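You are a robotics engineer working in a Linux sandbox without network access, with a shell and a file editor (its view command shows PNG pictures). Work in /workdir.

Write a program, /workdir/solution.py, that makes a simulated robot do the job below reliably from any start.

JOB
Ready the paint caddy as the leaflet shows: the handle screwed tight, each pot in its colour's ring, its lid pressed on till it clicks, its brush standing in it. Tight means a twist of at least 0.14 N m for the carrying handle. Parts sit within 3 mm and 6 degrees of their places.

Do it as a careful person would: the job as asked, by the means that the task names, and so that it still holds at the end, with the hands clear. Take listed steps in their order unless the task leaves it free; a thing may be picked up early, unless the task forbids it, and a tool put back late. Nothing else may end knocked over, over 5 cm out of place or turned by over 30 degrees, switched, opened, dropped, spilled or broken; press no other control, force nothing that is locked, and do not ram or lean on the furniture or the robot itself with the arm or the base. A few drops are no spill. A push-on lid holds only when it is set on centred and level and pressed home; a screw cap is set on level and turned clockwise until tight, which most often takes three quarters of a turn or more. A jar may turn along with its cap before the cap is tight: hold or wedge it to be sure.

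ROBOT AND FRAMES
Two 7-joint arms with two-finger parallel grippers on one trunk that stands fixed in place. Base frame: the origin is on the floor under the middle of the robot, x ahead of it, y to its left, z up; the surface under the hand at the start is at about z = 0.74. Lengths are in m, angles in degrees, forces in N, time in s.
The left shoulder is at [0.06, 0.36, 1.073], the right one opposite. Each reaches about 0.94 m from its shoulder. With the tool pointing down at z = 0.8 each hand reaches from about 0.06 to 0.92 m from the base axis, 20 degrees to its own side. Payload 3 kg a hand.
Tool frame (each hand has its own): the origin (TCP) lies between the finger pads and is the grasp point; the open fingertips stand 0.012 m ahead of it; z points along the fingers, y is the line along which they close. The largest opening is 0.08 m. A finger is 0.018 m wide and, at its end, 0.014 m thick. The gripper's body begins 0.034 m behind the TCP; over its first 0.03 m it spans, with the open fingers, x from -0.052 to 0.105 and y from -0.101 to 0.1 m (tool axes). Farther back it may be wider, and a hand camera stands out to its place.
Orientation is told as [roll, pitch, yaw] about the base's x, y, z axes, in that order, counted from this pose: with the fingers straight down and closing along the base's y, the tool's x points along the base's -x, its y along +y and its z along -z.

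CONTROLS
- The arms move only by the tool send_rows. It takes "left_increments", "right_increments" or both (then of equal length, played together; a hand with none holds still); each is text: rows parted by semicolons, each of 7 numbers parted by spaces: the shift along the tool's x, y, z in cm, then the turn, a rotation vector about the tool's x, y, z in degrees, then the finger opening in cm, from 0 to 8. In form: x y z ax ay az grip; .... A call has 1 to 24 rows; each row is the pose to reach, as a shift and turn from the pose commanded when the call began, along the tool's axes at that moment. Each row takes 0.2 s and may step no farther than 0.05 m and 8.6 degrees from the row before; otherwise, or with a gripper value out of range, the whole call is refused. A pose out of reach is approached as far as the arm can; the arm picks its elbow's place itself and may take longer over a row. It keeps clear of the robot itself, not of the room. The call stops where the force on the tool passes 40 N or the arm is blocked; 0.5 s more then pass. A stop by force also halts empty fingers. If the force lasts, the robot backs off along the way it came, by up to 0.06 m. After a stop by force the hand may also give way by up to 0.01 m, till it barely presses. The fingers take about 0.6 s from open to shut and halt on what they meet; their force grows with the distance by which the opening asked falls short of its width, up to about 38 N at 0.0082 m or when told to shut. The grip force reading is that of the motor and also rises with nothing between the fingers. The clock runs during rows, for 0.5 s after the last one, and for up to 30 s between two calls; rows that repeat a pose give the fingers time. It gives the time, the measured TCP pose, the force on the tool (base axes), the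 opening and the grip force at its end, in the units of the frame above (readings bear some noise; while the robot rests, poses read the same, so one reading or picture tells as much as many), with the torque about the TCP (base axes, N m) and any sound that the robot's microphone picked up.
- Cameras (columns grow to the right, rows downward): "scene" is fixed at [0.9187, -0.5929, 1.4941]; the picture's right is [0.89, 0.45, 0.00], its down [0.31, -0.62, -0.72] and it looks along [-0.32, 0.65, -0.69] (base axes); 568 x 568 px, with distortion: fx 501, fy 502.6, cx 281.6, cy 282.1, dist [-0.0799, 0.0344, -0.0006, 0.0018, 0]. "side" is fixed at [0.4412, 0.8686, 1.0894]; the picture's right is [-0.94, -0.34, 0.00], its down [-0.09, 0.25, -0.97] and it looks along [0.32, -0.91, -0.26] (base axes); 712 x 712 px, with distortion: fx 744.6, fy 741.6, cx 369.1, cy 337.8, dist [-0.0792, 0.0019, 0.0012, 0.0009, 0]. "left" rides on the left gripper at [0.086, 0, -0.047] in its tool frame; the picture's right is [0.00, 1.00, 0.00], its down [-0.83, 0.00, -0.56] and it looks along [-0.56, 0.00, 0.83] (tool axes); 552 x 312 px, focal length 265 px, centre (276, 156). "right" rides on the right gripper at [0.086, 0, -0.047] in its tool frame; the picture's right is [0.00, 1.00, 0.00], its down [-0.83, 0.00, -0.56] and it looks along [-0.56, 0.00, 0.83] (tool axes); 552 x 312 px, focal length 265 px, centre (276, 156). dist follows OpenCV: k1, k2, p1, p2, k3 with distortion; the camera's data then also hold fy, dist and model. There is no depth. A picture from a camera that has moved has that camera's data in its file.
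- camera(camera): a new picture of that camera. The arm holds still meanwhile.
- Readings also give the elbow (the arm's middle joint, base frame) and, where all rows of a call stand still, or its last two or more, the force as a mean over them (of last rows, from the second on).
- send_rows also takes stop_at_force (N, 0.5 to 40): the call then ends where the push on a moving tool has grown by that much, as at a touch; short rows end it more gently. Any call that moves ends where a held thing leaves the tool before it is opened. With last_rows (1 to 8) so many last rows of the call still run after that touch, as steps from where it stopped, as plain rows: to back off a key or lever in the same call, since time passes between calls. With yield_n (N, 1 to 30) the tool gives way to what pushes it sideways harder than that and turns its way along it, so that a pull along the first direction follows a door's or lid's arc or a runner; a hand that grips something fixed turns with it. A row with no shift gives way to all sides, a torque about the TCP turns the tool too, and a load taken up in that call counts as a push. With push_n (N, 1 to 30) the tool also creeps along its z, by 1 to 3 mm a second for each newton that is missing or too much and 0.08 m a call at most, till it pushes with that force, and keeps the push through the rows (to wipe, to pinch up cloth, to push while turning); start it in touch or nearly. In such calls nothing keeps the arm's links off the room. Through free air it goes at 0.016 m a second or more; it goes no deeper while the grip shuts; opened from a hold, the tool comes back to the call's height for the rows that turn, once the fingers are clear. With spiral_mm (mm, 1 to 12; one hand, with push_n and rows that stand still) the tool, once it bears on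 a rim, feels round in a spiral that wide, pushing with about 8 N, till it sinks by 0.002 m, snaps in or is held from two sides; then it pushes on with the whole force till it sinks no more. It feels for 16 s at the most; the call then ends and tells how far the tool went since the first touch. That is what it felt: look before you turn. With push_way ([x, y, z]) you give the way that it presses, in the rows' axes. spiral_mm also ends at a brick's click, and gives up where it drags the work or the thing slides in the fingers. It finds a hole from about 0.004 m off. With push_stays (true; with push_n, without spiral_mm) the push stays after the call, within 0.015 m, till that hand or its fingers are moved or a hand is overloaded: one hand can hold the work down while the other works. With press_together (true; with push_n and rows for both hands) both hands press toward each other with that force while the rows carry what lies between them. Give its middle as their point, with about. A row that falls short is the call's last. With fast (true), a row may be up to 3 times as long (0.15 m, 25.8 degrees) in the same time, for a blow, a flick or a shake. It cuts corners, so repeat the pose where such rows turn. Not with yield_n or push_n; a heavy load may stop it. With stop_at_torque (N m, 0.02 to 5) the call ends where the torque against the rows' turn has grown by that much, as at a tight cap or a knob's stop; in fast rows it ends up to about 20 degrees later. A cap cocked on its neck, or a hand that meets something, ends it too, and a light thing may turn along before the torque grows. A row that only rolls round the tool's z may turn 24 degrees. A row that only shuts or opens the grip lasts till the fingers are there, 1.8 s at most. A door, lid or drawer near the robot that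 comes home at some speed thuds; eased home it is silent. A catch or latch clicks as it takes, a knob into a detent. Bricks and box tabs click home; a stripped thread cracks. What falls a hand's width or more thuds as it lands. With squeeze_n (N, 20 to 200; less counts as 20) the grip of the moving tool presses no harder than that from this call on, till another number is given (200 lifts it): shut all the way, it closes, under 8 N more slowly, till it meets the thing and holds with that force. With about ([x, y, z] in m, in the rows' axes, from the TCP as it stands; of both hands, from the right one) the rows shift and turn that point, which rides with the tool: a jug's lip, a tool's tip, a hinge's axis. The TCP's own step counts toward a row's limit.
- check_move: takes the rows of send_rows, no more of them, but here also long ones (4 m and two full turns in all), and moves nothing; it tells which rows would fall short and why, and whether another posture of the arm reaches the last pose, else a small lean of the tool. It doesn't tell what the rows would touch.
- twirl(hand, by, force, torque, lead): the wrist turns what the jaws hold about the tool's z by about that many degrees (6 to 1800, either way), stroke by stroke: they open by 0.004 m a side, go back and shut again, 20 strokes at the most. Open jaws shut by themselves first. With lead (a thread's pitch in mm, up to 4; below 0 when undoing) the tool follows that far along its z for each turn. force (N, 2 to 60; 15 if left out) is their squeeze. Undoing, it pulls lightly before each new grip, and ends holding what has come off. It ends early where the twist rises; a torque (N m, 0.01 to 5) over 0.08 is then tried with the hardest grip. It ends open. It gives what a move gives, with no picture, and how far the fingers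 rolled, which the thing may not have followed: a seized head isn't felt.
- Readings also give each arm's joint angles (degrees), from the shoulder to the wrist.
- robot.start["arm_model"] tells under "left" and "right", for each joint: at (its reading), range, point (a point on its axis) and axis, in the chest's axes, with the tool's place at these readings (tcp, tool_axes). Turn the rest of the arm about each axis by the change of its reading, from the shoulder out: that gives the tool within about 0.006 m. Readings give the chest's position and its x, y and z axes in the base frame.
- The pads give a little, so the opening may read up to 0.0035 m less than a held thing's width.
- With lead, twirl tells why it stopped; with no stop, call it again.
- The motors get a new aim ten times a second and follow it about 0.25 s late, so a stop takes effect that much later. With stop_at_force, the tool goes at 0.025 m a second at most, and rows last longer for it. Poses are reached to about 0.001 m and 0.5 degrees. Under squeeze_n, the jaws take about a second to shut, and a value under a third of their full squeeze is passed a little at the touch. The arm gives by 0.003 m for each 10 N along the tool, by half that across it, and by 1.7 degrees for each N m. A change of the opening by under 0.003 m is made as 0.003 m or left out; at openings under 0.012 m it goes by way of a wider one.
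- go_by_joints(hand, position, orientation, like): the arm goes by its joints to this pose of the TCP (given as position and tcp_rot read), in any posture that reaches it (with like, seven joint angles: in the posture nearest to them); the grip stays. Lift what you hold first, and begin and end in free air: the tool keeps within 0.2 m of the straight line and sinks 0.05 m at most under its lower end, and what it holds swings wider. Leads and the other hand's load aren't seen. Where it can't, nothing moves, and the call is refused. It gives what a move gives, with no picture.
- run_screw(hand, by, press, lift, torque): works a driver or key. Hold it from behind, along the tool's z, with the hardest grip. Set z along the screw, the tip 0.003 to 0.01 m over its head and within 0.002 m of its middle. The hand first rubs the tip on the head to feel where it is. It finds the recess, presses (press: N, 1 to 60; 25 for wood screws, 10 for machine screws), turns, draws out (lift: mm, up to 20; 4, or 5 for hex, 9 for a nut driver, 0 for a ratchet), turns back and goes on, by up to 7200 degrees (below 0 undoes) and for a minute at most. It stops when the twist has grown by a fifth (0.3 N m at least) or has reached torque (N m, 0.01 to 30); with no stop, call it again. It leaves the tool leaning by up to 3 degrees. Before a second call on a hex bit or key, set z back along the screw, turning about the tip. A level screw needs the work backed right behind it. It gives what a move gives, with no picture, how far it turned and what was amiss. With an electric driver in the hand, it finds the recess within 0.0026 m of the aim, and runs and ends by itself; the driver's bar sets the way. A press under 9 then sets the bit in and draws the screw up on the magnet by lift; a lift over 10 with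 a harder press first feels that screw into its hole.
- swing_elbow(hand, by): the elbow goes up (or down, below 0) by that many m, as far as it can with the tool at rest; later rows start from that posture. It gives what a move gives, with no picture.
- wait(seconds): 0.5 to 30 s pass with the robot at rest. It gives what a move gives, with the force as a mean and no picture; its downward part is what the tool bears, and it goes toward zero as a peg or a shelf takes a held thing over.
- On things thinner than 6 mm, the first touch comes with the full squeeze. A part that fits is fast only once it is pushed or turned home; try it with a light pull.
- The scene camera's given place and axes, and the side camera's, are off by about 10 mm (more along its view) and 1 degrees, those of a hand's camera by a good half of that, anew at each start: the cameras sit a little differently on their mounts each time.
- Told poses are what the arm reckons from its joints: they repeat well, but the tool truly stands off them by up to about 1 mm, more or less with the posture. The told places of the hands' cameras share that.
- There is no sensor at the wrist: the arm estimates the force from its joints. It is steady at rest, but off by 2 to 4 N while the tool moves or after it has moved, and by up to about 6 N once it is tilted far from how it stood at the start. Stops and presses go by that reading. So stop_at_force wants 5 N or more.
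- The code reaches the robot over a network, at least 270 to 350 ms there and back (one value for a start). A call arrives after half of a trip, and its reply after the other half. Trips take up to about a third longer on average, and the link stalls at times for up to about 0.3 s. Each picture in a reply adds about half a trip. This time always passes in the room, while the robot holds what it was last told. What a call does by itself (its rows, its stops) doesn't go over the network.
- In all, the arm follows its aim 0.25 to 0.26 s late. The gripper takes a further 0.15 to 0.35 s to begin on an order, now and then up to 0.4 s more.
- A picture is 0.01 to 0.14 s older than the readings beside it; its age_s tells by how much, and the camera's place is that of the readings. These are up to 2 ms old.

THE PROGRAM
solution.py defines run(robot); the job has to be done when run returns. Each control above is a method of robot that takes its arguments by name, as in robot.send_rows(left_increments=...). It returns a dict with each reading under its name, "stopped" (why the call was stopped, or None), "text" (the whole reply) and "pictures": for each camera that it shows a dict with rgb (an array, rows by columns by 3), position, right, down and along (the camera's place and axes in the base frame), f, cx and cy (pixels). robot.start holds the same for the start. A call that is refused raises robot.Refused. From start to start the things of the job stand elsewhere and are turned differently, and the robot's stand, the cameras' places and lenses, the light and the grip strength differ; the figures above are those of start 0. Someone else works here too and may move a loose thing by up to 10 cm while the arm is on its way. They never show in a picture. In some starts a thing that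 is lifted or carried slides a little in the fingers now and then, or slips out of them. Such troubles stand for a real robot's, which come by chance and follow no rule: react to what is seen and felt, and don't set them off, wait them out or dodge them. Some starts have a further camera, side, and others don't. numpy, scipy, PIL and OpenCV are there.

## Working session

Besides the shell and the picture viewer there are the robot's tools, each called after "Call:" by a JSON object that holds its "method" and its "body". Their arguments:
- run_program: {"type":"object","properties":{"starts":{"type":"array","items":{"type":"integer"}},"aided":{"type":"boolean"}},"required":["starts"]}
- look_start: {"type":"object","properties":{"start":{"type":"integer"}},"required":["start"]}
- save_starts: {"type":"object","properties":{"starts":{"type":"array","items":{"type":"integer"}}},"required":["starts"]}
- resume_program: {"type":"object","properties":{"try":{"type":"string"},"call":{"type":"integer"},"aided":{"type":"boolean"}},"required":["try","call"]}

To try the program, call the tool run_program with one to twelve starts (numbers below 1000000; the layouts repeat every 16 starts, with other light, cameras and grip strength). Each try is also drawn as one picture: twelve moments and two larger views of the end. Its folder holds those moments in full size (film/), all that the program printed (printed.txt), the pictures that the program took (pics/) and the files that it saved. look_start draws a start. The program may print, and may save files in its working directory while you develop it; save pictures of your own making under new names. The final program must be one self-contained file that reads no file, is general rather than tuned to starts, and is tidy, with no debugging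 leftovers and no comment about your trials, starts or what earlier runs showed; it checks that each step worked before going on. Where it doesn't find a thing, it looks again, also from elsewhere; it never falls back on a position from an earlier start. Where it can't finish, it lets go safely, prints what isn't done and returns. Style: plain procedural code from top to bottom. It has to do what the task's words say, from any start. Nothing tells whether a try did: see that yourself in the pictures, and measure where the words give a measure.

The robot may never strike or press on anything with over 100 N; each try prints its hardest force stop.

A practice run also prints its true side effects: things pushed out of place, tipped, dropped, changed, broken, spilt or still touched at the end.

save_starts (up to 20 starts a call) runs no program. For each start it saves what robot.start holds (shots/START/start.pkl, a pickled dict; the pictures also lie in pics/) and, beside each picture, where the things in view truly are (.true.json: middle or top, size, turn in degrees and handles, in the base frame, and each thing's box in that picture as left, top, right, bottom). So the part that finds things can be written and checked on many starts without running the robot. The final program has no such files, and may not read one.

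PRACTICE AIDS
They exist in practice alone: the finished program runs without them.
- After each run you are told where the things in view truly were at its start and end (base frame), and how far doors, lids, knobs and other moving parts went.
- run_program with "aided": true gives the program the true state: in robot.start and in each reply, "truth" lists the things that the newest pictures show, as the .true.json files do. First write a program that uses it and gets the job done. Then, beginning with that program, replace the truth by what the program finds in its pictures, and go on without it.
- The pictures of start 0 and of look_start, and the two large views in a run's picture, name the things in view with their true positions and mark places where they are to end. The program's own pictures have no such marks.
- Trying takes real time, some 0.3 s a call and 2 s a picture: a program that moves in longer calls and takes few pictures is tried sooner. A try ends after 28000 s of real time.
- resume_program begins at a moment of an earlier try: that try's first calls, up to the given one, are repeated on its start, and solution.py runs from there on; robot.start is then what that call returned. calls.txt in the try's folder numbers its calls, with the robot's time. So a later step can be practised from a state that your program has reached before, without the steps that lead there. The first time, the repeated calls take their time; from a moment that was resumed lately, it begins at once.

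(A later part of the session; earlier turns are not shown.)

```bash
cd /workdir; cat src/30_arm.py
```

```text
# ---------------------------------------------------------------- reach and clearance

def attitude(poses):
    return Rotation.from_euler("xyz", poses[..., 3:], degrees=True).as_matrix() @ DOWN


def bearing(world, hand, positions):
    """The direction from the shoulder to a place, in degrees."""
    way = positions[..., :2] - world["arms"][hand]["point"][0][:2]
    return np.degrees(np.arctan2(way[..., 1], way[..., 0]))


def forward(arm, angles):
    """The tool's place and axes, and each joint's axis and place, for rows of joint angles."""
    turn, shift, axes, points = np.tile(np.eye(3), (len(angles), 1, 1)), np.zeros((len(angles), 3)), [], []
    for axis, point, change in zip(np.array(arm["axis"]), np.array(arm["point"]), np.radians(angles - arm["at"]).T):
        axes.append(turn @ axis)
        points.append(turn @ point + shift)
        turn = turn @ Rotation.from_rotvec(change[:, None] * axis).as_matrix()
        shift = points[-1] - turn @ point
    return turn @ arm["tcp"] + shift, turn @ np.transpose(arm["tool_axes"]), np.stack(axes, 1), np.stack(points, 1)


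def reach(world, hand, poses):
    """For each pose: how many degrees the joints stay from their limits (below 0 if it is out of reach),
    and two points on the forearm."""
    arm, turn, wanted = world["arms"][hand], bearing(world, hand, poses), attitude(poses)
    angles = np.tile([0, 30.0, 0, 95, 0, 55, 0], (len(poses), 1))
    angles[:, 0], angles[:, 6] = -SIDE[hand] * turn, SIDE[hand] * (poses[:, 5] - turn)
    low, high = np.array(arm["range"]).T + [[8, 8, 8, 30, 8, 8, 8], [-8] * 7]
    for _ in range(20):
        angles = np.clip(angles, low, high)
        place, axes, joint_axes, joints = forward(arm, angles)
        error = np.c_[poses[:, :3] - world["chest"] - place,
                      0.3 * Rotation.from_matrix(wanted @ axes.transpose(0, 2, 1)).as_rotvec()]
        slopes = np.concatenate([np.cross(joint_axes, place[:, None] - joints), 0.3 * joint_axes], 2)
        step = np.linalg.solve(slopes.transpose(0, 2, 1) @ slopes + 1e-3 * np.eye(6), error[..., None])
        step = np.degrees(slopes @ step)[..., 0]
        angles = angles + step / np.maximum(1, abs(step).max(1, keepdims=True) / 20)
    slack = np.where(np.linalg.norm(error, axis=1) < 0.003, np.minimum(angles - low, high - angles).min(1), -1)
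    return slack, world["chest"] + np.stack([joints[:, 5], 0.7 * joints[:, 5] + 0.3 * joints[:, 3]], 1)


def slab(middle, turn, length, width):
    """Points on a level rectangle."""
    steps = [np.linspace(-size / 2, size / 2, int(size / 0.013) + 2) for size in (length, width)]
    return middle + turn.apply(list(product(*steps, [0])))


def obstacles(world, without=None):
    """Points on everything that stands on the table."""
    clouds = [np.zeros((0, 3)), *world["fixtures"].values()]
    for thing in world["things"].values():
        kind = thing["kind"]
        if kind != "ring" and thing is not without:
            heights = np.linspace(0, HEIGHT[kind], int(HEIGHT[kind] / 0.014) + 2)
            radii = np.where((kind == "handle") & (heights > 0.03) & (heights < 0.12), 0.009, RADIUS[kind])
            clouds.append(circles(thing, zip(heights, radii), 6 if kind == "brush" else 12))
    if rings_of(world):
        stud, turn = block_frame(rings_of(world))
        clouds += [slab(stud + turn.apply([0, 0.0155, 0]), turn, 0.19, 0.175), [stud + 0.014 * UP]]
    return np.vstack(clouds)


def fingers(opening):
    return [(-half, half, *sorted([side * opening / 2, side * (opening / 2 + thick)]), back, front)
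            for side in (1, -1) for half, thick, back, front in ((0.009, 0.014, -0.012, 0.012), (0.011, 0.027, -0.034, -0.012))]


def clearance(world, poses, opening, cloud, load=None):
    """For each pose, how far the hand and what it holds stay from the table and the obstacles, up to 0.03 m."""
    boxes = np.float32(fingers(opening) + BODY)
    middles, halves = (boxes[:, ::2] + boxes[:, 1::2]) / 2, (boxes[:, 1::2] - boxes[:, ::2]) / 2
    turns = attitude(poses)
    gaps = np.minimum(0.03, (poses[:, 2:3] + turns[:, 2] @ middles.T - abs(turns[:, 2]) @ halves.T).min(1) - world["table"])
    for index, (pose, turn) in enumerate(zip(poses, turns)):
        local = np.float32((cloud - pose[:3]) @ turn)
        near = local[(abs(local - [0.03, 0, -0.13]) < [0.11, 0.135, 0.17]).all(1)]
        outside = abs(near[:, None] - middles) - halves
        gap = np.sqrt((np.maximum(outside, 0) ** 2).sum(2)) + np.minimum(outside.max(2), 0)
        gaps[index] = gap.min(initial=gaps[index])
        if load is not None:
            foot, axis = load["in_hand"]
            height = (local - foot) @ axis
            radial = np.linalg.norm(local - foot - height[:, None] * axis, axis=1) - RADIUS[load["kind"]]
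            gap = np.maximum(radial, np.maximum(-height, height - HEIGHT[load["kind"]]))
            gaps[index] = gap.min(initial=gaps[index])
    return gaps


def merit(world, hand, poses, opening, cloud, rise):
    """How good each pose is for coming straight down from rise above it; below 0 where it won't do."""
    (slack, forearm), (high_slack, _) = reach(world, hand, poses), reach(world, hand, poses + rise * RISE)
    slack, gaps = np.minimum(slack, high_slack), np.full(len(poses), 0.015)
    gaps[slack < 0] = -1
    for height in np.linspace(0, rise, int(rise / 0.03) + 2):
        good = gaps > 0
        if good.any():
            gaps[good] = np.minimum(gaps[good], clearance(world, poses[good] + height * RISE, opening, cloud))
    for index in np.flatnonzero(gaps > 0):
        gaps[index] = np.linalg.norm(cloud[:, None] - forearm[index], axis=2).min(initial=gaps[index] + 0.075) - 0.075
    return np.where(gaps > 0.002, np.sqrt(abs(gaps) / 0.015) + 0.3 * np.minimum(slack, 25) / 25, -1)


def yaws(hand):
    return SIDE[hand] * np.arange(-280, 141, 10.0)


# ---------------------------------------------------------------- moving

def pose_of(world, hand):
    reading = world["reading"]
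    pose = np.array([*reading[hand + "_position"], *reading[hand + "_tcp_rot"]], float)
    wound = bearing(world, hand, pose) + SIDE[hand] * reading[hand + "_joint angles"][6]
    pose[5] += 360 * round((wound - pose[5]) / 360)
    return pose


def through(corners, step, turn):
    """Poses along straight lines through the corners, at most step (m) and turn (degrees) apart."""
    poses = []
    for start, end in zip(corners, corners[1:]):
        change = end - start
        count = max(np.linalg.norm(change[:3]) / step, (np.linalg.norm(change[4:]) + abs(change[3])) / turn, 1)
        poses.extend(np.linspace(start, end, int(np.ceil(count)) + 1)[1:])
    return np.array(poses)


def rows(start, poses, opening, unwound=False):
    """Poses as the text of rows. Unwound, the rotation vectors count on past a half turn."""
    turn = attitude(start)
    shifts = (poses[:, :3] - start[:3]) @ turn
    turns = Rotation.from_matrix(turn.T @ attitude(poses)).as_rotvec(degrees=True)
    for index in range(1, len(turns) * unwound):
        if np.linalg.norm(turns[index] - turns[index - 1]) > 200:
            turns[index] *= 1 - 360 / max(np.linalg.norm(turns[index]), 1e-6)
    table = np.c_[100 * shifts, turns, np.full(len(poses), min(100 * opening, 8))]
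    return "; ".join(" ".join(f"{value:.3f}" for value in row) for row in table)


def send(world, hand, poses, **options):
    """Runs the hand through the poses. Tells whether a stop that was asked for ended the move."""
    start = pose_of(world, hand)
    for first in range(0, len(poses), 24):
        part = poses[first:first + 24]
        reply = world["robot"].send_rows(**{hand + "_increments": rows(start, part, world["opening"][hand])}, **options)
        world["reading"], start, load, stop = reply, part[-1], world["load"], reply["stopped"] or ""
        world["clicks"] += "snap" in reply["text"] or "click" in reply["text"]
        if load is not None:
            carry_along(load, pose_of(world, hand)[:3], attitude(pose_of(world, hand)))
            if "left the tool" in stop or reply[hand + "_opening"] < RADIUS[load["kind"]]:
                world["load"] = None
                raise RuntimeError("it slipped out of the fingers")
        if "asked" in stop:
            return True
        if stop:
            raise RuntimeError(stop)
    return False


def carry_along(load, position, turn):
    load["foot"], load["axis"] = position + turn @ load["in_hand"][0], turn @ load["in_hand"][1]


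def move(world, hand, goal, step=0.02, **options):
    return send(world, hand, through([pose_of(world, hand), goal], step, 6), **options)


def lift(world, hand, height, step=0.02, **options):
    return move(world, hand, pose_of(world, hand) + height * RISE, step, **options)


def set_fingers(world, hand, opening, **options):
    world["opening"][hand] = opening
    lift(world, hand, 0, **options)


def ways_out(world, hand, end, level):
    """Ways from a pose into the open, straight up and then on at a slant, and their costs. Ending under level costs more."""
    angles = np.radians(bearing(world, hand, end) + np.array([180, 120, -120, 60, -60]))
    shifts = [(0, 0)] + [(size * np.cos(angle), size * np.sin(angle)) for size in (0.07, 0.15) for angle in angles]
    ways = np.array([[end, end + first * RISE, end + [*shift, first + second, 0, 0, 0]]
                     for first, second, shift in product((0, 0.02, 0.05, 0.09, 0.14), (0, 0.05, 0.12), shifts)])
    lengths = np.linalg.norm(np.diff(ways[..., :3], axis=1), axis=2) @ [1, 1.3]
    beyond = (reach(world, hand, ways[:, 1:].reshape(-1, 6))[0] < 0).reshape(-1, 2).sum(1)
    return ways, lengths + 5 * np.maximum(level - ways[:, 2, 2], 0) + 0.3 * beyond


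def find_route(world, hand, start, goal, room):
    """The corners of a short route that keeps that much room, or None. An empty hand goes high, a loaded one low."""
    load, ends = world["load"], np.array([start, goal])
    cloud, opening = obstacles(world, load), max(world["reading"][hand + "_opening"], world["opening"][hand])
    end_gaps, level = clearance(world, ends, opening, cloud, load), 0 if load else world["table"] + 0.22
    (outs, out_costs), (ins, in_costs) = ways_out(world, hand, start, level), ways_out(world, hand, goal, level)
    costs = out_costs[:, None] + in_costs + 0.5 * np.linalg.norm(outs[:, None, 2, :3] - ins[:, 2, :3], axis=2)
    refusals = 0
    for _ in range(300):
        first, last = np.unravel_index(np.argmin(costs), costs.shape)
        if costs[first, last] == np.inf or refusals == 5:
            break
        corners = np.vstack([outs[first], ins[last][::-1]])
        for leg, ruled_out in ((corners[:3], np.s_[first]), (corners[3:], np.s_[:, last]), (corners[2:4], np.s_[first, last])):
            poses = through(leg, 0.012, 5)
            away = np.linalg.norm((poses[:, None] - ends)[..., [0, 1, 5]] * [1, 1, 0.002], axis=2)
            needed = np.minimum(room, (end_gaps + 0.15 * away).min(1)) - 0.002
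            if (clearance(world, poses, opening, cloud, load) < needed).any():
                costs[ruled_out] = np.inf
                break
        else:
            trial = {hand + "_increments": rows(start, through(corners, 0.25, 40), opening, unwound=True)}
            if "would fall short" not in world["robot"].check_move(**trial)["text"]:
                return corners
            costs[first, last] = np.inf
            costs += 0.1 * (np.linalg.norm(outs[:, None, 2] - corners[2], axis=2) < 0.06)
            costs += 0.1 * (np.linalg.norm(ins[:, 2] - corners[3], axis=1) < 0.06)
            refusals += 1
        costs[first] += 0.015
        costs[:, last] += 0.015
    return None


def travel(world, hand, goal):
    """Takes the hand to a pose on a free route."""
    for room in (0.018, 0.01, 0.005):
        corners = find_route(world, hand, pose_of(world, hand), goal, room)
        if corners is not None:
            send(world, hand, through(corners, 0.03 if world["load"] else 0.045, 8))
            if np.linalg.norm(pose_of(world, hand)[:3] - goal[:3]) > 0.015:
                raise RuntimeError("the arm fell short of its aim")
            return
    raise RuntimeError("there is no free route for the hand")


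def park(world, hand):
    travel(world, hand, np.array([0.42, SIDE[hand] * 0.68, world["table"] + 0.3, 0, 0, SIDE[hand] * 20]))


def take_turn(world, hand):
    """Makes room for this hand: the other one steps aside."""
    if world["holder"] != hand:
        park(world, world["holder"])
        world["holder"] = hand
```

```bash
cd /workdir; cat src/40_look.py
```

```text
# ---------------------------------------------------------------- looking about

def rings_of(world):
    return [thing for thing in world["things"].values() if thing["kind"] == "ring"]


def riders_of(world):
    """The rings, and the parts that are in their places on the block."""
    return rings_of(world) + [thing for thing in world["things"].values() if thing.get("placed")]


def is_placed(world, name):
    return world["things"].get(name, {}).get("placed", False)


def is_due(world, name):
    """Whether what a part goes on is there."""
    kind, colour = name
    return is_placed(world, (STANDS_ON[kind], colour)) if kind in STANDS_ON else bool(rings_of(world))


def is_doubtful(world, name):
    return name in world["missing"] or world["things"][name]["score"] < SURE


def look(world, hand):
    """A view from a hand's camera, with the tool's pose as that camera has it and the fingers masked."""
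    picture = world["robot"].camera(camera=hand)["pictures"][hand]
    view = make_view(picture, world["mount"][hand])
    told = Rotation.from_matrix(np.array([picture["right"], picture["down"], picture["along"]]).T).as_matrix()
    view["tool_axes"] = told @ CAMERA_AXES.T
    view["tool"] = picture["position"] - view["tool_axes"] @ CAMERA
    margin = 0.0005 if hand in world["calibrated"] else 0.007
    for box in fingers(world["reading"][hand + "_opening"]):
        corners = np.array(list(product(*(np.reshape(box, (3, 2)) + [-margin, margin]))))
        paint(view, view["free"], view["tool"] + corners @ view["tool_axes"].T, 0)
    return view


def look_at(world, hand, point, distance, yaw, lean=0.0):
    """Takes a view of a point from that distance, as nearly as can be from that yaw and lean."""
    options = np.array(list(product(yaws(hand), (-20, -10, 0, 15, 30), distance + np.array([0, 0.04, 0.09, 0.15, 0.24]))))
    poses = np.c_[np.zeros((len(options), 4)), options[:, 1], options[:, 0]]
    poses[:, :3] = point - np.einsum("nij,nj->ni", attitude(poses), CAMERA + options[:, 2:] * [-0.45, 0, 0.89])
    slack, cloud = reach(world, hand, poses)[0], obstacles(world, world["load"])
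    for index in np.argsort(abs(options - [yaw, lean, distance]) @ [1, 1.5, 600]):
        if slack[index] > 8 and clearance(world, poses[index:index + 1], 0.08, cloud)[0] > 0.029:
            travel(world, hand, poses[index])
            return look(world, hand)
    raise RuntimeError("there is no place to look from")


def look_round(world, point):
    """Two slanting views of a point, from either side."""
    facing = bearing(world, "left", point)
    return [look_at(world, "left", point, 0.22, facing + yaw, -10) for yaw in (55, -55)]


def calibrate(world, hand):
    """Finds how a hand's camera sits on its mount, from views of the rings from several sides."""
    take_turn(world, hand)
    riders, views = riders_of(world), []
    stud = block_frame(riders[:3])[0]
    facing = bearing(world, hand, stud)
    for distance, yaw, lean in ((0.27, 0, -10), (0.17, 70, 0), (0.2, 0, 25), (0.17, -70, -10)):
        views.append(look_at(world, hand, stud, distance, facing + SIDE[hand] * yaw, lean))
    mount, group = world["mount"][hand].copy(), [dict(rider) for rider in riders]
    fit(views, group, group, STANDING * [0.5, 0.5, 1, 0.1, 0.1, 0.25], (24, 16, 10, 6, 3, 2), mount=mount)
    off = TABLE + BLOCK_TOP - block_frame(group[:3])[0][2]
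    if abs(off) < 0.005:    # the table's told height is surer than what the views give
        group = [dict(rider, foot=rider["foot"] + off * UP) for rider in group]
        fit(views, group, group, STANDING * [0.5, 0.5, 0.002, 0.1, 0.1, 0.25], (10, 6, 3, 2), mount=mount)
    if min(fit([view], group, group, STANDING * 1e-4, (2,))[0] for view in views) < 0.6:
        raise RuntimeError("the views of the rings don't agree")
    for rider, moved in zip(riders, group):
        rider.update(moved)
    world["mount"][hand], world["table"] = mount, block_frame(riders[:3])[0][2] - BLOCK_TOP
    world["calibrated"].add(hand)


def note_rack(world):
    """The brushes' rack and the rim of its tray, from the row of brushes that stand in it."""
    things = world["things"]
    brushes = [things.get(("brush", colour)) for colour in COLOURS]
    lids = [thing["foot"] for thing in things.values() if thing["kind"] == "lid" and not thing.get("placed")]
    if all(brush and brush["axis"][2] > 0.99 and not brush.get("placed") for brush in brushes):
        feet = np.array([along(brush, 0.05) for brush in brushes])
        middle = np.append(feet.mean(0)[:2], world["table"])
        row = np.linalg.svd(feet[:, :2] - middle[:2])[2][0]
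        turn = Rotation.from_euler("z", np.arctan2(row[1], row[0]))
        world["fixtures"]["rack"] = slab(middle + 0.049 * UP, turn, 0.2, 0.036)
        if lids:
            side = np.sign(turn.inv().apply(np.mean(lids, axis=0) - middle)[1])
            tray = slab(np.zeros(3), Rotation.identity(), 0.265, 0.205)
            rim = tray[(abs(tray[:, :2]) > [0.132, 0.102]).any(1)]
            world["fixtures"]["rim"] = middle + turn.apply(rim + [0, side * 0.058, 0.013])


def take_stock(world, views):
    """Finds the leaflet, the block and the loose parts in the views, and notes the names of those that aren't found."""
    things, leaflet = world["things"], find_leaflet(views, world["table"])
    if leaflet is not None:
        world["leaflet"] = leaflet
        world["fixtures"]["leaflet"] = leaflet_points(*leaflet, np.arange(0, 0.27, 0.015), world["table"])
    riders = find_block(world, views, riders_of(world))
    for rider in riders or []:
        things.setdefault(name_of(rider), rider).update(rider)
    missing, known = [name for name in PARTS if not is_placed(world, name)], riders_of(world)
    for fallen, least in ((False, SURE), (True, 0.2)):
        for name in list(missing):
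            expected = [things[name]] if name in things else []
            if is_due(world, name):
                expected.append(place_for(world, *name))
            thing = find_part(world, views, *name, known, expected, fallen)
            if thing["score"] > least:
                things[name] = thing
                known.append(thing)
                missing.remove(name)
    world["missing"] = missing + ([] if riders else ["block"])
    for thing in known[len(riders_of(world)):]:
        fit(views, [thing], known, STANDING if tilt_of(thing) < 4 else LOOSE, (4, 2))
    note_rack(world)


def survey(world, name=None):
    """Looks over the table from above, and from further places while something is missing.
    The part of that name is also looked at closely if it doesn't plainly stand on the table or a tray."""
    take_turn(world, "left")
    views = []
    for stations in STATIONS:
        for x, y, yaw in stations:
            travel(world, "left", np.array([x, y, world["table"] + 0.31, 0, 0, yaw]))
            views.append(look(world, "left"))
        take_stock(world, views)
        thing = world["things"].get(name)
        if thing and (is_doubtful(world, name) or tilt_of(thing) > 4 or thing["foot"][2] > world["table"] + 0.008):
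            views += look_round(world, along(thing, HEIGHT[thing["kind"]] / 2))
            take_stock(world, views)
        if not world["missing"] and not (name and is_doubtful(world, name)):
            break
    if "block" in world["missing"]:
        raise RuntimeError("the block can't be found")
    if name in world["missing"]:
        raise RuntimeError("it can't be found")
    world["stale"] = False


def set_up(world):
    """Finds the block and calibrates the hand cameras on it."""
    for hand in ("right", "left", "left", "left"):
        if hand not in world["calibrated"]:
            try:
                if world["stale"]:
                    survey(world)
                calibrate(world, hand)
            except Exception as trouble:
                set_back(world, f"{hand} camera", trouble)
    world["stale"] = True
```

```bash
cd /workdir; cat src/50_steps.py
```

```text
# ---------------------------------------------------------------- choosing how to hold things

def place_for(world, kind, colour, driven=False):
    """A part as it stands when it first touches down in its place on the block, or once it is driven home."""
    base = block_frame(rings_of(world))[0] if kind == "handle" else world["things"]["ring", colour]["foot"]
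    foot = base + (SEAT[kind] + (0 if driven else DRIVE.get(kind, 0))) * UP
    return dict(new_thing(kind, colour, foot), sunk=base[2] + {"pot": 0.002, "brush": 0.056}.get(kind, -1))


def is_home(world, thing):
    """Whether a part sits on its place, pressed or screwed down or not."""
    off = thing["foot"] - place_for(world, thing["kind"], thing["colour"])["foot"]
    return np.linalg.norm(off[:2]) < 0.005 and -0.009 < off[2] < 0.005 and tilt_of(thing) < 6


def over_table(world, pose):
    """The pose, raised if need be so that the fingertips stay clear of the table."""
    lean = np.radians(pose[4])
    tip = pose[2] - 0.012 * np.cos(lean) - 0.009 * abs(np.sin(lean))
    return pose + max(world["table"] + 0.003 - tip, 0) * RISE


def grip_pose(world, thing, lean, yaw):
    """The pose with that lean and about that yaw in which the fingers close across a thing's axis."""
    kind, tilt = thing["kind"], tilt_of(thing)
    point = along(thing, GRIP[kind] if tilt < 135 else HEIGHT[kind] - GRIP[kind])
    if 45 < tilt < 135:
        point = along(thing, {"pot": 0.037, "lid": 0.014}.get(kind, GRIP[kind]))
    if 10 < tilt < 170:
        heading = np.degrees(np.arctan2(thing["axis"][1], thing["axis"][0]))
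        yaw = heading + 180 * round((yaw - heading) / 180)
    return over_table(world, np.array([*point, 0, lean, yaw]))


def holds(world, hand, thing, cloud, spare, rise):
    """The hand's good poses on a thing, their merits, and the slants of the fingers against the thing's axis."""
    leans = np.arange(-60, 66, 10 if tilt_of(thing) < 10 else 5)
    poses = np.unique([grip_pose(world, thing, *way) for way in product(leans, yaws(hand))], axis=0)
    merits = merit(world, hand, poses, 2 * RADIUS[thing["kind"]] + spare, cloud, rise)
    axes = thing["axis"] @ attitude(poses)
    return poses[merits > 0], merits[merits > 0], np.degrees(np.arctan2(axes[:, 0], -axes[:, 2]))[merits > 0]


def choose_grip(world, thing, goal, cloud, steepest=180):
    """The best hand and pose for taking a thing so that it can be put down as goal, or None."""
    kind, best, choice = thing["kind"], -np.inf, None
    liked = 0 if kind == "handle" else -20
    for hand in SIDE:
        picks, pick_merits, pick_slants = holds(world, hand, thing, cloud, 0.018, 0.06)
        if len(picks) == 0:
            continue
        puts, put_merits, put_slants = holds(world, hand, goal, cloud, 0.012, HOVER[kind] + 0.01)
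        mismatch = abs((pick_slants[:, None] - put_slants + 180) % 360 - 180)
        scores = (np.minimum(pick_merits[:, None], put_merits) + 0.3 * (pick_merits[:, None] + put_merits)
                  - 0.006 * abs(put_slants - liked) - 0.0005 * abs(picks[:, 5:] - puts[:, 5]) - 0.02 * mismatch
                  - 0.15 * (hand != world["holder"]))
        scores[(mismatch > 5.1) | (abs(put_slants) > steepest)] = -np.inf
        if scores.max(initial=-np.inf) > best:
            best, choice = scores.max(), (hand, picks[np.argmax(scores.max(1))])
        if best > 1.8:
            break
    return choice


def spare_places(world, kind, colour, cloud):
    """Ways to put a part down on the bare table near the block: standing first, then lying."""
    stud = block_frame(rings_of(world))[0]
    spots = [np.array([stud[0] - radius * np.cos(angle), stud[1] - radius * np.sin(angle), world["table"]])
             for radius in (0.21, 0.26) for angle in np.radians([15, -5, 30, -25])]
    spots = [spot for spot in spots if np.linalg.norm(cloud[:, :2] - spot[:2], axis=1).min() > 0.075][:3]
    standing = [new_thing(kind, colour, spot) for spot in spots if kind != "brush"]
    axes = [np.array([np.cos(angle), np.sin(angle), 0]) for angle in np.radians([90, -90, 0, 180])]
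    return standing + [new_thing(kind, colour, spot + RADIUS[kind] * UP - HEIGHT[kind] / 2 * axis, axis)
                       for spot in spots[:2] for axis in axes]


def plan(world, thing):
    """The hand and pose to take a part with, and where to put it down between if one grip won't get it home."""
    kind, colour, cloud = thing["kind"], thing["colour"], obstacles(world, thing)
    home, steepest = place_for(world, kind, colour), 5 if kind == "handle" else 180
    choice = choose_grip(world, thing, home, cloud, steepest)
    if choice:
        return *choice, None
    fallback = None
    for stop in spare_places(world, kind, colour, cloud):
        choice = choose_grip(world, thing, stop, cloud)
        if choice and choose_grip(world, stop, home, cloud, steepest):
            return *choice, stop
        if choice and fallback is None:
            fallback = *choice, stop
    if fallback is None:
        raise RuntimeError("no hand can take it where it is")
    return fallback


def put_pose(world, thing, goal, yaw):
    """The pose at about that yaw in which a held thing comes to be as goal."""
    foot, axis = thing["in_hand"]
    lean, roll = np.degrees(np.arctan2(axis[0], np.hypot(*axis[1:]) * np.sign(-axis[2]))), 0
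    if tilt_of(goal) < 10:
        roll = np.degrees(np.arctan(axis[1] / -axis[2]))
    else:
        heading = np.degrees(np.arctan2(goal["axis"][1], goal["axis"][0]))
        half_turns = round((yaw - heading) / 180)
        yaw, lean = heading + 180 * half_turns, (lean + 90 * (-1) ** half_turns + 180) % 360 - 180
    pose = np.array([0, 0, 0, roll, lean, yaw])
    pose[:3] = goal["foot"] - attitude(pose) @ foot
    return over_table(world, pose)


# ---------------------------------------------------------------- taking and putting

def aim(world, hand, view, pose):
    """A pose found in a view, in the arm's own reckoning."""
    return pose + np.append(pose_of(world, hand)[:3] - view["tool"], np.zeros(3))


def see_again(world, view, group, spread, reaches=(12, 6, 3, 2)):
    """Fits a group of things anew. Gives them as they are now seen (as they were, if too little of them shows),
    or None if they aren't there."""
    moved = [dict(thing) for thing in group]
    share, count = fit([view], moved, list(world["things"].values()), spread, reaches)
    return group if count < 20 else moved if share > 0.4 else None


def follow_block(world, view):
    """Keeps track of the block, which slides easily."""
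    riders = riders_of(world)
    seen = see_again(world, view, riders, NUDGED)
    if seen is None:
        raise RuntimeError("the block is no longer where it was")
    for rider, moved in zip(riders, seen):
        rider.update(moved)


def note_hold(view, load):
    load["in_hand"] = (load["foot"] - view["tool"]) @ view["tool_axes"], load["axis"] @ view["tool_axes"]


def fit_load(world, view, load, spread, frame):
    """Fits the thing between the fingers, and tells how well that went."""
    alike = [rider for rider in riders_of(world) if rider["colour"] == load["colour"] and load["kind"] != "brush"]
    view = dict(view, free=np.ones_like(view["free"]))
    share, count = fit([view], [load], alike, spread, (20, 10, 5, 3, 2), view["tool"], frame)
    note_hold(view, load)
    return share * min(1, count / 40)


def see_load(world, view):
    """Looks whether the held thing has slid or swung between the fingers. Tells whether it can be made out."""
    load, tool, between = world["load"], view["tool"], view["tool_axes"][:, 1]
    carry_along(load, tool, view["tool_axes"])
    best, found = 0.4, None
    for swing in (0, 12, -12, 25, -25, 45, -45):
        turn = Rotation.from_rotvec(np.radians(swing) * between)
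        guess = dict(load, foot=tool + turn.apply(load["foot"] - tool), axis=turn.apply(load["axis"]))
        share = fit_load(world, view, guess, SLID, np.c_[np.cross(between, guess["axis"]), between, guess["axis"]])
        if share > best + 0.05 * bool(found):
            best, found = share, guess
        if best > 0.6:
            break
    end = SHAPES[load["kind"]][0][0][0]
    if found and np.linalg.norm(project(view, along(found, end)) - project(view, along(load, end))) > 3:
        load.update(found)
    return found is not None


def take_hold(world, hand, thing, pose):
    """Comes down on a thing, after a last look from close above, and grips it."""
    kind, width = thing["kind"], 2 * RADIUS[thing["kind"]]
    take_turn(world, hand)
    if hand not in world["calibrated"]:
        calibrate(world, hand)
    world["opening"][hand] = width + 0.018
    travel(world, hand, pose + 0.055 * RISE)
    view, spread = look(world, hand), LOOSE
    if tilt_of(thing) < 4 and abs(thing["foot"][2] - world["table"] - TRAY_FLOOR) < 0.006:
        spread = STANDING * [1, 1, 0.3, 1, 1, 1]
        if kind == "brush":
            thing["foot"][2], thing["axis"], spread[2] = world["table"] + TRAY_FLOOR, UP, 0.0002
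    seen = see_again(world, view, [thing], spread, (20, 10, 5, 3, 2))
    if seen is None or seen[0] is thing or np.linalg.norm(seen[0]["foot"] - thing["foot"]) > 0.012:
        raise RuntimeError("it is no longer where it was")
    thing.update(seen[0], sunk=0)
    pose = grip_pose(world, thing, pose[4], pose[5])
    wanted = aim(world, hand, view, pose)
    move(world, hand, wanted + 0.04 * RISE)
    if move(world, hand, wanted, stop_at_force=8):
        lift(world, hand, 0.002)
        if pose_of(world, hand)[2] > wanted[2] + 0.007:
            raise RuntimeError("the fingers met something on the way down")
    set_fingers(world, hand, 0, squeeze_n=200)
    if abs(world["reading"][hand + "_opening"] - width + 0.001) > 0.004:
        raise RuntimeError("the fingers missed it")
    view = look(world, hand)
    between = view["tool_axes"][:, 1]
    thing["foot"] = thing["foot"] - between * ((along(thing, GRIP[kind]) - view["tool"]) @ between)
    note_hold(view, thing)
    held = dict(thing)
    if fit_load(world, view, held, GRIPPED if tilt_of(thing) < 4 else IN_PLACE, np.eye(3)) > 0.6:
        thing.update(held)
    world["load"] = thing


def bring_over(world, hand, goal, hover):
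    """Carries the held thing to hang over goal."""
    load, here = world["load"], pose_of(world, hand)
    poses = np.unique([put_pose(world, load, goal, yaw) for yaw in yaws(hand)], axis=0)
    merits = merit(world, hand, poses, 2 * RADIUS[load["kind"]] + 0.012, obstacles(world, load), hover + 0.01)
    scores = merits - 0.0005 * abs(poses[:, 5] - here[5])
    if load["kind"] == "handle":
        scores += 0.002 * poses[:, 5]
    if merits.max() < 0:
        raise RuntimeError("it can't be put there as it is held")
    travel(world, hand, poses[np.argmax(np.where(merits > 0, scores, -9))] + hover * RISE)


def line_up(world, hand):
    """Brings the held part exactly over its place, by sight. Gives the pose in which it will touch down."""
    load = world["load"]
    kind, colour = load["kind"], load["colour"]
    for _ in range(4):
        view = look(world, hand)
        if not see_load(world, view):
            raise RuntimeError("it can't be made out between the fingers")
        follow_block(world, view)
        goal = place_for(world, kind, colour)
        if kind in STANDS_ON:
            seen = see_again(world, view, [world["things"][STANDS_ON[kind], colour]], NUDGED / 2, (6, 3, 2))
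            goal["foot"][:2] = (seen or [goal])[0]["foot"][:2]
        here = pose_of(world, hand)
        pose = aim(world, hand, view, put_pose(world, load, goal, here[5]))
        move(world, hand, pose + HOVER[kind] * RISE, 0.01)
        if np.linalg.norm((pose - here)[:2]) < 0.003 and np.linalg.norm((pose - here)[3:]) < 1.5:
            return pose
    raise RuntimeError("it doesn't come to rest over its place")


def lower(world, hand, pose):
    """Goes down to a little under the pose, till the held thing touches. Gives how far above the pose that was."""
    lift(world, hand, pose[2] - 0.006 - pose_of(world, hand)[2], 0.003, stop_at_force=6)
    return pose_of(world, hand)[2] - pose[2]


def let_go(world, hand):
    load, world["load"] = world["load"], None
    set_fingers(world, hand, 2 * RADIUS[load["kind"]] + 0.012)
    lift(world, hand, 0.055)


def put_aside(world, hand, stop):
    bring_over(world, hand, stop, 0.045)
    view = look(world, hand)
    see_load(world, view)
    pose = aim(world, hand, view, put_pose(world, world["load"], stop, pose_of(world, hand)[5]))
    move(world, hand, pose + 0.02 * RISE)
    lower(world, hand, pose)
    let_go(world, hand)


def seat(world, hand):
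    """Lowers the held part into its place, feeling a little to each side if it catches on an edge."""
    kind = world["load"]["kind"]
    for _ in range(2):
        pose = line_up(world, hand)
        for shift in (0, -1, 1, 1j, -1j, -2, 2, -3, 3):
            if shift:
                aside = 0.0014 * shift * np.exp(1j * np.radians(pose[5]))
                lift(world, hand, 0.004)
                move(world, hand, np.r_[pose[:2] + [aside.real, aside.imag], pose_of(world, hand)[2:]])
            if lower(world, hand, pose) < (0.012 if kind == "brush" else 0.004):
                return
        move(world, hand, pose + HOVER[kind] * RISE)
    raise RuntimeError("it doesn't go in")


def press_home(world, hand):
    """Presses the held lid down till it clicks. Tells whether it did."""
    pressed = 0
    while not world["clicks"] and pressed < 0.02 and world["reading"][hand + "_force"][2] < 30:
        depth = 0.002 if pressed else 0.006
        lift(world, hand, -depth, 0.001)
        pressed += depth
    lift(world, hand, max(pressed - 0.002, 0), 0.003)
    return world["clicks"] > 0


def screw_tight(world, hand):
    """Turns the seated handle clockwise, stroke by stroke, bearing down so that the block stays put."""
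    handle, stud = world["load"], place_for(world, "handle", "brown")
    grips = np.array([grip_pose(world, stud, 0, yaw) for yaw in np.sort(yaws(hand))])
    good = (reach(world, hand, grips)[0] > 15) & (clearance(world, grips, 0.05, obstacles(world, handle)) > 0.01)
    first = last = np.argmin(abs(grips[:, 5] - pose_of(world, hand)[5]))
    while last > 0 and good[last - 1]:
        last -= 1
    while first < len(good) - 1 and good[first + 1]:
        first += 1
    start, end = grips[first, 5], max(grips[last, 5], grips[first, 5] - 260)
    turned, stops = 0, 0
    while stops < 2 and turned < 2300:
        here = pose_of(world, hand)
        angles = np.arange(0, min(here[5] - end, 22 * (12 if turned else 8)) + 1, 12 if turned else 8)
        poses = np.tile(here, (len(angles), 1))
        poses[:, 5] -= angles
        if not turned:
            poses[:, :3] = handle["foot"] + Rotation.from_euler("z", -angles[:, None], degrees=True).apply(here[:3] - handle["foot"])
        lift(world, hand, -0.0035)
        stopped = send(world, hand, poses - here + pose_of(world, hand), stop_at_torque=0.25)
        swept = here[5] - pose_of(world, hand)[5]
        turned, stops = turned + max(swept, 1), (stops + 1 if swept < 45 else 1) if stopped else 0
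        lift(world, hand, 0.003)
        world["load"] = None
        set_fingers(world, hand, 0.05)
        if stops < 2:
            view = look(world, hand)
            follow_block(world, view)
            stud = place_for(world, "handle", "brown")
            stud["foot"][2] -= min(turned / 360 * 0.00125, 0.005)
            handle.update(stud)
            pose = aim(world, hand, view, grip_pose(world, stud, 0, pose_of(world, hand)[5]))
            move(world, hand, pose)
            spin = np.tile(pose_of(world, hand), (14, 1))
            spin[:, 5] = np.linspace(spin[0, 5], start, 15)[1:]
            send(world, hand, spin)
            set_fingers(world, hand, 0, squeeze_n=25)
    if stops == 2:
        world["fast"].add(("handle", "brown"))
    lift(world, hand, 0.055)


def make_fast(world, hand, thing):
    """Screws or presses the seated part home, lets go of it, and looks whether it sits as it should."""
    kind, colour = thing["kind"], thing["colour"]
    if kind == "handle":
        screw_tight(world, hand)
    else:
        if kind != "lid" or press_home(world, hand):
            world["fast"].add((kind, colour))
        let_go(world, hand)
    thing.update(place_for(world, kind, colour, driven=True))
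    if (kind, colour) not in world["fast"]:
        raise RuntimeError("it isn't fast")
    view = look(world, hand)
    follow_block(world, view)
    thing.update(place_for(world, kind, colour, driven=True))
    seen = see_again(world, view, [thing], IN_PLACE, (8, 4, 2))
    if seen is None or seen[0] is thing or not is_home(world, seen[0]):
        raise RuntimeError("it doesn't sit as it should")


def work_on(world, name):
    """Takes a part a step further from wherever it is: into its place, or to where it can be taken better."""
    kind, thing = name[0], world["things"][name]
    home = is_home(world, thing)
    if home and kind == "handle" and name not in world["fast"]:
        hand, pose, _ = plan(world, thing)
        take_hold(world, hand, thing, pose)
        make_fast(world, hand, thing)
    elif not home or kind == "lid" and name not in world["fast"]:
        world["fast"].discard(name)
        hand, pose, stop = plan(world, thing)
        take_hold(world, hand, thing, pose)
        lift(world, hand, 0.08 if kind == "brush" and tilt_of(thing) < 30 else 0.045)
        if stop is not None:
            put_aside(world, hand, stop)
            return
        bring_over(world, hand, place_for(world, *name), HOVER[kind])
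        world["clicks"] = 0
        seat(world, hand)
        make_fast(world, hand, thing)
    thing.update(place_for(world, *name, driven=True), placed=True)


def clear_hand(world):
    """Puts down what the hand holds and takes the hand up."""
    hand, load = world["holder"], world["load"]
    if load is None:
        if world["opening"][hand] == 0:
            set_fingers(world, hand, world["reading"][hand + "_opening"] + 0.012)
        lift(world, hand, 0.05 if pose_of(world, hand)[2] < world["table"] + 0.22 else 0)
        return
    for stop in spare_places(world, load["kind"], load["colour"], obstacles(world, load)):
        try:
            return put_aside(world, hand, stop)
        except RuntimeError:
            if world["load"] is None:
                return
    lift(world, hand, -0.3, stop_at_force=6)
    let_go(world, hand)


def set_back(world, subject, trouble):
    """After a trouble: frees the hand, and trusts no place till the table has been looked over again."""
    print(f"{subject}: {trouble}")
    world["stale"] = True
    try:
        clear_hand(world)
    except Exception as further:
        print(f"freeing the hand: {further}")


def fit_part(world, name):
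    """Gets one part into its place, looking over the table anew after each setback."""
    for _ in range(8):
        if is_placed(world, name) or not is_due(world, name):
            return
        try:
            if world["stale"] or name in world["missing"]:
                survey(world, name)
            work_on(world, name)
        except Exception as trouble:
            set_back(world, f"{name[1]} {name[0]}", trouble)


def check_caddy(world):
    """Looks at the caddy from two sides, and takes back the parts that are no longer seen in their places."""
    take_turn(world, "left")
    views = look_round(world, block_frame(rings_of(world))[0] + 0.05 * UP)
    riders = find_block(world, views, riders_of(world))
    if riders is None:
        raise RuntimeError("the block can't be found")
    for rider in riders:
        world["things"][name_of(rider)].update(rider)
    for rider in map(dict, riders[3:]):
        share, count = fit(views, [rider], riders, IN_PLACE, (6, 3, 2))
        if count >= 20 and (share < 0.4 or not is_home(world, rider)):
            world["things"][name_of(rider)]["placed"] = False
            world["stale"] = True


def run(robot):
    start = robot.start
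    world = {"robot": robot, "reading": start, "arms": start["arm_model"], "chest": np.array(start["chest position"]),
             "opening": {hand: start[hand + "_opening"] for hand in SIDE}, "holder": "right", "load": None,
             "mount": {hand: np.zeros(6) for hand in SIDE}, "calibrated": set(), "clicks": 0, "fast": set(),
             "table": TABLE, "leaflet": (np.inf, 0), "things": {}, "fixtures": {}, "missing": [], "stale": True}
    set_up(world)
    farthest_first = [ring["colour"] for ring in sorted(rings_of(world), key=lambda ring: -ring["foot"][0])]
    order = [PARTS[0], *product(("pot", "lid", "brush"), farthest_first)]
    for name in order:
        fit_part(world, name)
    try:
        check_caddy(world)
    except Exception as trouble:
        set_back(world, "last look", trouble)
    for name in order:
        fit_part(world, name)
    try:
        park(world, world["holder"])
    except Exception as trouble:
        set_back(world, "parking", trouble)
    undone = [f"the {colour} {kind}" for kind, colour in PARTS if not is_placed(world, (kind, colour))]
    print("Not done: " + ", ".join(undone) if undone else "The paint caddy is ready.")
```

```bash
cd /workdir; cat dev/harness.py; echo ------; cat dev/sc2.py; echo ------; cat dev/mock.py; echo -----; cat dev/t16.py; cat dev/sum.sh; cat dev/build.sh; ls runs | tail -30; nproc
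```

```text
# ================= development harness =================
import pickle as _pk, time as _tm, traceback as _tb
_LOG = []; _W = {}; _N = [0]
_NAMES = {'pot': '%s paint pot', 'lid': '%s funnel lid', 'brush': 'stubby %s brush', 'handle': 'carrying handle%.0s'}
def _r(a, k=1000, d=1): return ' '.join('%.*f' % (d, v * k) for v in np.ravel(a))
class _Bot:
    def __init__(s, r): s.r = r; s.start = r.start; s.Refused = r.Refused
    def __getattr__(s, n):
        f = getattr(s.r, n)
        def g(**k):
            _N[0] += 1
            x = f(**k)
            y = dict(x)
            if x.get('pictures'):
                y['pictures'] = {c: dict(p, rgb=cv2.imencode('.png', p['rgb'])[1]) for c, p in x['pictures'].items()}
                if 'truth' in x: _W['truth'] = {t['name']: t for t in x['truth']}
            w = _W.get('w')
            _LOG.append((_N[0], n, k, y, _pk.dumps({a: b for a, b in w.items() if a != 'robot'}) if w and n == 'camera' else None))
            if n == 'send_rows':
                h = 'left' if 'left_increments' in k else 'right'
                ex = [l for l in x['text'].split('\n') if not l.startswith(('left_', 'right_', 'chest', 'time_s')) and 'joints allow' not in l and 'asked' not in l]
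                print('  #%d %s n=%d %s t=%.0f p=%s r=%s F=%s Tz=%.2f o=%.1f/%.0f%s %s' % (_N[0], h[0], k[h + '_increments'].count(';') + 1, ','.join('%s=%s' % (a[-6:], b) for a, b in k.items() if 'incr' not in a), x['time_s'], _r(x[h + '_position']), _r(x[h + '_tcp_rot'], 1), _r(x[h + '_force'], 1), x[h + '_wrist_torque'][2], x[h + '_opening'] * 1000, x[h + '_grip_force'], ' STOP' if x['stopped'] else '', ex or ''))
            elif n == 'check_move' and 'would fall short' in x['text']: print('  #%d check:' % _N[0], x['text'][:260].replace('\n', ' | '))
            elif n == 'camera': print('  #%d picture %s' % (_N[0], k['camera']))
            return x
        return g
def _tr(t):
    x = _W.get('truth', {}).get(_NAMES.get(t['kind'], '%s') % t['colour'])
    return '' if not x else ' | true %s tilt %s err %s' % (_r(x['centre'], d=0), x['tilt'], _r(along(t, HEIGHT[t['kind']] / 2) - x['centre']))
def _th(t): return '%s %s foot %s ax %s s%.2f%s' % (t['colour'], t['kind'], _r(t['foot']), _r(t['axis'][:2], 57.3), t.get('score', 0), _tr(t))
def _wrap(name, after=None, before=None):
    f = globals()[name]
    def g(*a, **k):
        if before: before(*a, **k)
        t = _tm.time(); r = f(*a, **k)
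        if after: after(r, _tm.time() - t, *a, **k)
        return r
    globals()[name] = g
_wrap('fit', lambda r, t, *a, **k: _W.update(fit=r))
_wrap('fit_part', None, lambda w, n: is_placed(w, n) or print('=====', n, 'real %.0f' % (_tm.time() - _W['t0'])))
_wrap('take_stock', lambda r, t, w, v: print('  stock %.1fs missing' % t, w['missing'], 'leaflet', np.round(w['leaflet'], 3), *['\n  #   ' + _th(x) for x in w['things'].values() if not x.get('placed')]))
_wrap('set_up', None, lambda w: _W.update(w=w))
def _sb(w, s, e):
    _W['backs'] = _W.get('backs', 0) + 1
    if not isinstance(e, RuntimeError) or _W['backs'] > _W.get('limit', 9): raise SystemExit('stop: %r' % e)
_wrap('set_back', None, _sb)
_wrap('check_caddy', lambda r, t, w: print('  checked', [n for n in PARTS if not is_placed(w, n)]))
_wrap('find_route', lambda r, t, w, h, a, b, room: (r is None or t > 5) and print('  route', room, r is not None, '%.1fs' % t))
_wrap('calibrate', lambda r, t, w, h: print('  calibrated', h, _r(w['mount'][h]), 'stud', _r(block_frame(rings_of(w))[0]), 'share %.2f' % _W['fit'][0]))
_wrap('plan', lambda r, t, w, th: print('  plan %.1fs' % t, r[0], r[1].round(3), r[2] and _th(r[2])))
_wrap('see_again', lambda r, t, w, v, g, *a: print('  see', 'NOT' if r is None else 'few' if r is g else 'ok', '%.2f n %d' % _W['fit'], _th((r or g)[0]) if len(g) == 1 else 'stud %s yaw %.2f' % (_r(block_frame((r or g)[:3])[0]), block_frame((r or g)[:3])[1].as_rotvec(degrees=True)[2])))
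_wrap('take_hold', lambda r, t, w, h, th, p: print('  held %.2f n %d' % _W['fit'], 'in hand', _r(th['in_hand'][0]), 'slant %.1f' % np.degrees(np.arctan2(th['in_hand'][1][0], -th['in_hand'][1][2])), _th(th)))
_wrap('see_load', lambda r, t, w, v: print('  load share %.2f n %d' % _W['fit'], 'in hand', _r(w['load']['in_hand'][0]), 'slant %.1f y %.1f' % (np.degrees(np.arctan2(w['load']['in_hand'][1][0], -w['load']['in_hand'][1][2])), 57.3 * w['load']['in_hand'][1][1]), _th(w['load'])))
_wrap('lower', lambda r, t, *a: print('  touched at %.1f' % (r * 1000)))
_run = run
def run(robot):
    _W['t0'] = _tm.time()
    import sys, io
    out = sys.stdout; sys.stdout = open('full.txt', 'w')
    try: _run(_Bot(robot))
    except BaseException: _tb.print_exc(file=sys.stdout)
    finally:
        sys.stdout.close(); sys.stdout = out
        print(''.join(l for l in open('full.txt') if not l.startswith(('  ', '====')))[-900:], end='')
        _pk.dump((robot.start, _LOG), open('log.pkl', 'wb')); print('real', round(_tm.time() - _W['t0']), 'calls', _N[0])
------


# forced drops
_send = send; _D = {'done': set(), 'rng': None}; _W['limit'] = 14
_WHICH = lambda rng: {('handle', 'brown'), ('pot', COLOURS[rng.integers(3)]), ('lid', COLOURS[rng.integers(3)]), ('brush', COLOURS[rng.integers(3)]), ('brush', COLOURS[rng.integers(3)]), ('pot', COLOURS[rng.integers(3)])}
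def send(w, h, poses, **o):
    l = w['load']
    if _D['rng'] is None:
        _D['rng'] = np.random.default_rng(int(abs(w['robot'].start['left_position'][0]) * 1e4) + _SEED); _D['which'] = _WHICH(_D['rng'])
    if l is not None and name_of(l) in _D['which'] - _D['done'] and len(poses) > 6 and not o:
        _D['done'].add(name_of(l)); k = int(_D['rng'].integers(1, len(poses) + 1))
        _send(w, h, poses[:k]); print('DROP', name_of(l), k, len(poses), _r(l['foot'], d=0))
        w['robot'].send_rows(**{h + '_increments': '; '.join(['0 0 0 0 0 0 %.1f' % (200 * RADIUS[l['kind']] + 1.0)] * 3)})
        w['load'] = None; set_fingers(w, h, 0)
        raise RuntimeError('it slipped out of the fingers')
    return _send(w, h, poses, **o)
_SEED = 0
------
import sys,pickle,json,glob,copy,time; sys.path.insert(0,'dev')
import clean as C
from clean import *
NAMES = {'pot': '%s paint pot', 'lid': '%s funnel lid', 'brush': 'stubby %s brush', 'handle': 'carrying handle%.0s'}
S={}
real={k:getattr(C,k) for k in ('take_stock','find_route','plan','clearance')}
def layout(s):
    st=pickle.load(open(f'shots/{s}/start.pkl','rb'))
    tr=json.load(open(glob.glob(f'shots/{s}/pics/*scene*.true.json')[0])); tr={t['name']:t for t in (tr if isinstance(tr,list) else tr['things'])}
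    v=make_view(st['pictures']['scene'])
    w={'table':0.74,'calibrated':set()}
    rings=find_block(w,[v],[]) or find_block(w,[make_view(st['pictures']['left'])],[])
    if rings is None: return layout(s+16)
    b=tr['paint caddy block']; stud,turn=block_frame(rings)
    shift=np.array([*b['centre'][:2],0.77])-turn.apply([0,0.0155,0])-stud
    things={}
    for r in rings: r['foot']=r['foot']+shift; r['foot'][2]=0.77; r['axis']=UP.copy(); things['ring',r['colour']]=r
    for k,c in PARTS:
        t=tr[NAMES[k]%c]; things[k,c]=new_thing(k,c,[*t['centre'][:2],0.744])
    lf=find_leaflet([v],0.74)
    return st,things,lf
class Bot:
    Refused=KeyError
    def __init__(s,st): s.start=st
    def check_move(s,**k):
        S['checks']+=1
        hand='left' if 'left_increments' in k else 'right'
        P=S['last_rows']; w=dict(S['w']); w['arms']=copy.deepcopy(w['arms'])
        w['arms'][hand]['range']=(np.array(w['arms'][hand]['range'])+np.array([[-6,-6,-6,-18,-6,-6,-6],[6]*7]).T).tolist()
        P=through(np.vstack([S['pose'][hand],P]),0.08,30)
        return {'text':'would fall short' if (reach(w,hand,P)[0]<0).any() else 'ok'}
def rows(start,poses,opening,**k): S['last_rows']=poses; return ''
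def pose_of(w,h): S['w']=w; return S['pose'][h].copy()
def send(w,h,poses,**o):
    load=w['load']; cloud=obstacles(w,load)
    S['pose'][h]=np.array(poses[-1]); S['time']+=0.2*len(poses)+1
    w['reading']=dict(w['reading']); w['reading'][h+'_force']=[0,0,0]
    if w['opening'][h]==0:
        if w['reading'][h+'_opening']!=S.get('width'): pass
        w['reading'][h+'_opening']=S['width']
    else: w['reading'][h+'_opening']=w['opening'][h]
    if load is not None:
        carry_along(load,S['pose'][h][:3],attitude(S['pose'][h])); S['true'][load['kind'],load['colour']].update(foot=load['foot'].copy(),axis=load['axis'].copy())
    return False
def look(w,h): p=S['pose'][h]; return {'tool':p[:3].copy(),'tool_axes':attitude(p)}
def see_again(w,v,g,*a): S['width']=2*RADIUS.get(g[0]['kind'],0); return [dict(x) for x in g]
def fit_load(w,v,l,*a): l['in_hand']=(l['foot']-v['tool'])@v['tool_axes'],l['axis']@v['tool_axes']; return 1
def take_stock(w,views):
    for n,t in S['true'].items():
        if not is_placed(w,n): w['things'][n]=dict(copy.deepcopy(t),score=1)
    if S['lf'] is not None: w['leaflet']=S['lf']; w['fixtures']['leaflet']=leaflet_points(*S['lf'],np.arange(0,0.27,0.015),0.74)
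    w['missing']=[]; note_rack(w)
def lower(w,h,pose):
    C.move(w,h,pose); l=w['load']
    if abs(l['axis'][2])<0.3:
        l['foot'][2]=0.74+RADIUS[l['kind']]; S['true'][l['kind'],l['colour']]['foot'][2]=l['foot'][2]; l['in_hand']=((l['foot']-pose[:3])@attitude(pose),l['in_hand'][1])
    return 0
def screw_tight(w,h):
    w['load']=None; w['fast'].add(('handle','brown')); C.set_fingers(w,h,0.05); C.lift(w,h,0.055)
def find_route(w,h,a,b,room):
    t=time.time(); r=real['find_route'](w,h,a,b,room); S['rt'].append(time.time()-t)
    if r is None: print('   no route at',room,h,a.round(3),b.round(3),'load' if w['load'] else '')
    return r
def plan(w,t):
    r=real['plan'](w,t); S['plans'].append(r[0][0]+('' if r[2] is None else '*')); return r
for k,f in dict(rows=rows,pose_of=pose_of,send=send,look=look,see_again=see_again,take_stock=take_stock,lower=lower,screw_tight=screw_tight,find_route=find_route,plan=plan,
    see_load=lambda w,v:True,fit_load=fit_load,fit=lambda *a,**k:(1,100),press_home=lambda w,h:True,find_block=lambda w,v,r:[dict(x) for x in r]).items(): setattr(C,k,f)
_cache={}
def go(s,change=None):
    if s not in _cache: _cache[s]=layout(s)
    st,things,lf=copy.deepcopy(_cache[s])
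    if change: change(things)
    S.update(true=things,lf=lf,checks=0,time=0,rt=[],plans=[],width=0.05,pose={h:np.array([*st[h+'_position'],*st[h+'_tcp_rot']],float) for h in SIDE})
    t=time.time(); C.run(Bot(st))
    print(s,'plans',' '.join(S['plans']),'checks',S['checks'],'routes',len(S['rt']),'%.1fs max %.1f'%(sum(S['rt']),max(S['rt'])),'sim %.0f real %.0f'%(S['time'],time.time()-t),flush=True)
if __name__=='__main__':
    for s in map(int,sys.argv[1:]): go(s)
-----
from rep import *
st,log=load('017_start7'); w=world(log,521); arm=w['arms']['left']
print(np.round(arm['point'],3),np.round(arm['axis'],2),arm['tcp'],arm['range'])
for n in (84,522,523):
    r=log[n][3]; a=np.array([r['left_joint angles']]); p,ax,axes,J=forward(arm,a); w['reading']=r; pose=pose_of(w,'left')
    print(n,a,r['left_elbow'],'\n',(J[0]+w['chest']).round(3)[2:], pose.round(3))
    print('model',reach(w,'left',pose[None]))
print([(k,along(t,HEIGHT[k[0]]).round(3)) for k,t in w['things'].items() if k[0]=='brush'])
# how far the true forearm lies from the modelled one over all logged poses
D=[]
for run in ('016_start3','016_start4','016_start5','017_start6','017_start7'):
    st,log=load(run); w=world(log,cams(log)[5])
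    for n,l in log.items():
        if l[1]=='send_rows':
            h='left' if 'left_increments' in l[2] else 'right'; r=l[3]; w['reading']=r; pose=pose_of(w,h)
            J=forward(w['arms'][h],np.array([r[h+'_joint angles']]))[3][0]+w['chest']; s,f=reach(w,h,pose[None])
            if s[0]>0: D.append((np.linalg.norm(f[0,0]-J[5]),np.linalg.norm(f[0,1]-(0.7*J[5]+0.3*J[3])),J[3][2],J[5][2],(0.5*J[5]+0.5*J[3])[2],r[h+'_joint angles'][2]))
print(np.percentile(D,[0,1,10,50,90,99,100],axis=0).round(3))
#!/bin/bash
# brief log of a run
grep -v "^  #" runs/$1/full.txt | sed -e 's/ foot [-0-9. ]*ax [-0-9. ]*s[0-9.]*//' -e 's/| true [-0-9 ]*tilt/| tilt/' | cut -c1-130
#!/bin/bash
cd /workdir; cat src/*.py > dev/clean.py
if [ "$1" = final ]; then cp dev/clean.py solution.py; else cat dev/clean.py dev/harness.py $1 > solution.py; fi
python3 -m py_compile solution.py && wc -l dev/clean.py
002_start1
003_start1
004_start1
005_start1
006_start1
007_start10
008_start1
009_start1
012_start1
013_start0
013_start11
013_start14
013_start8
014_start14
014_start8
015_start2
016_start3
016_start4
016_start5
017_start6
017_start7
2
```

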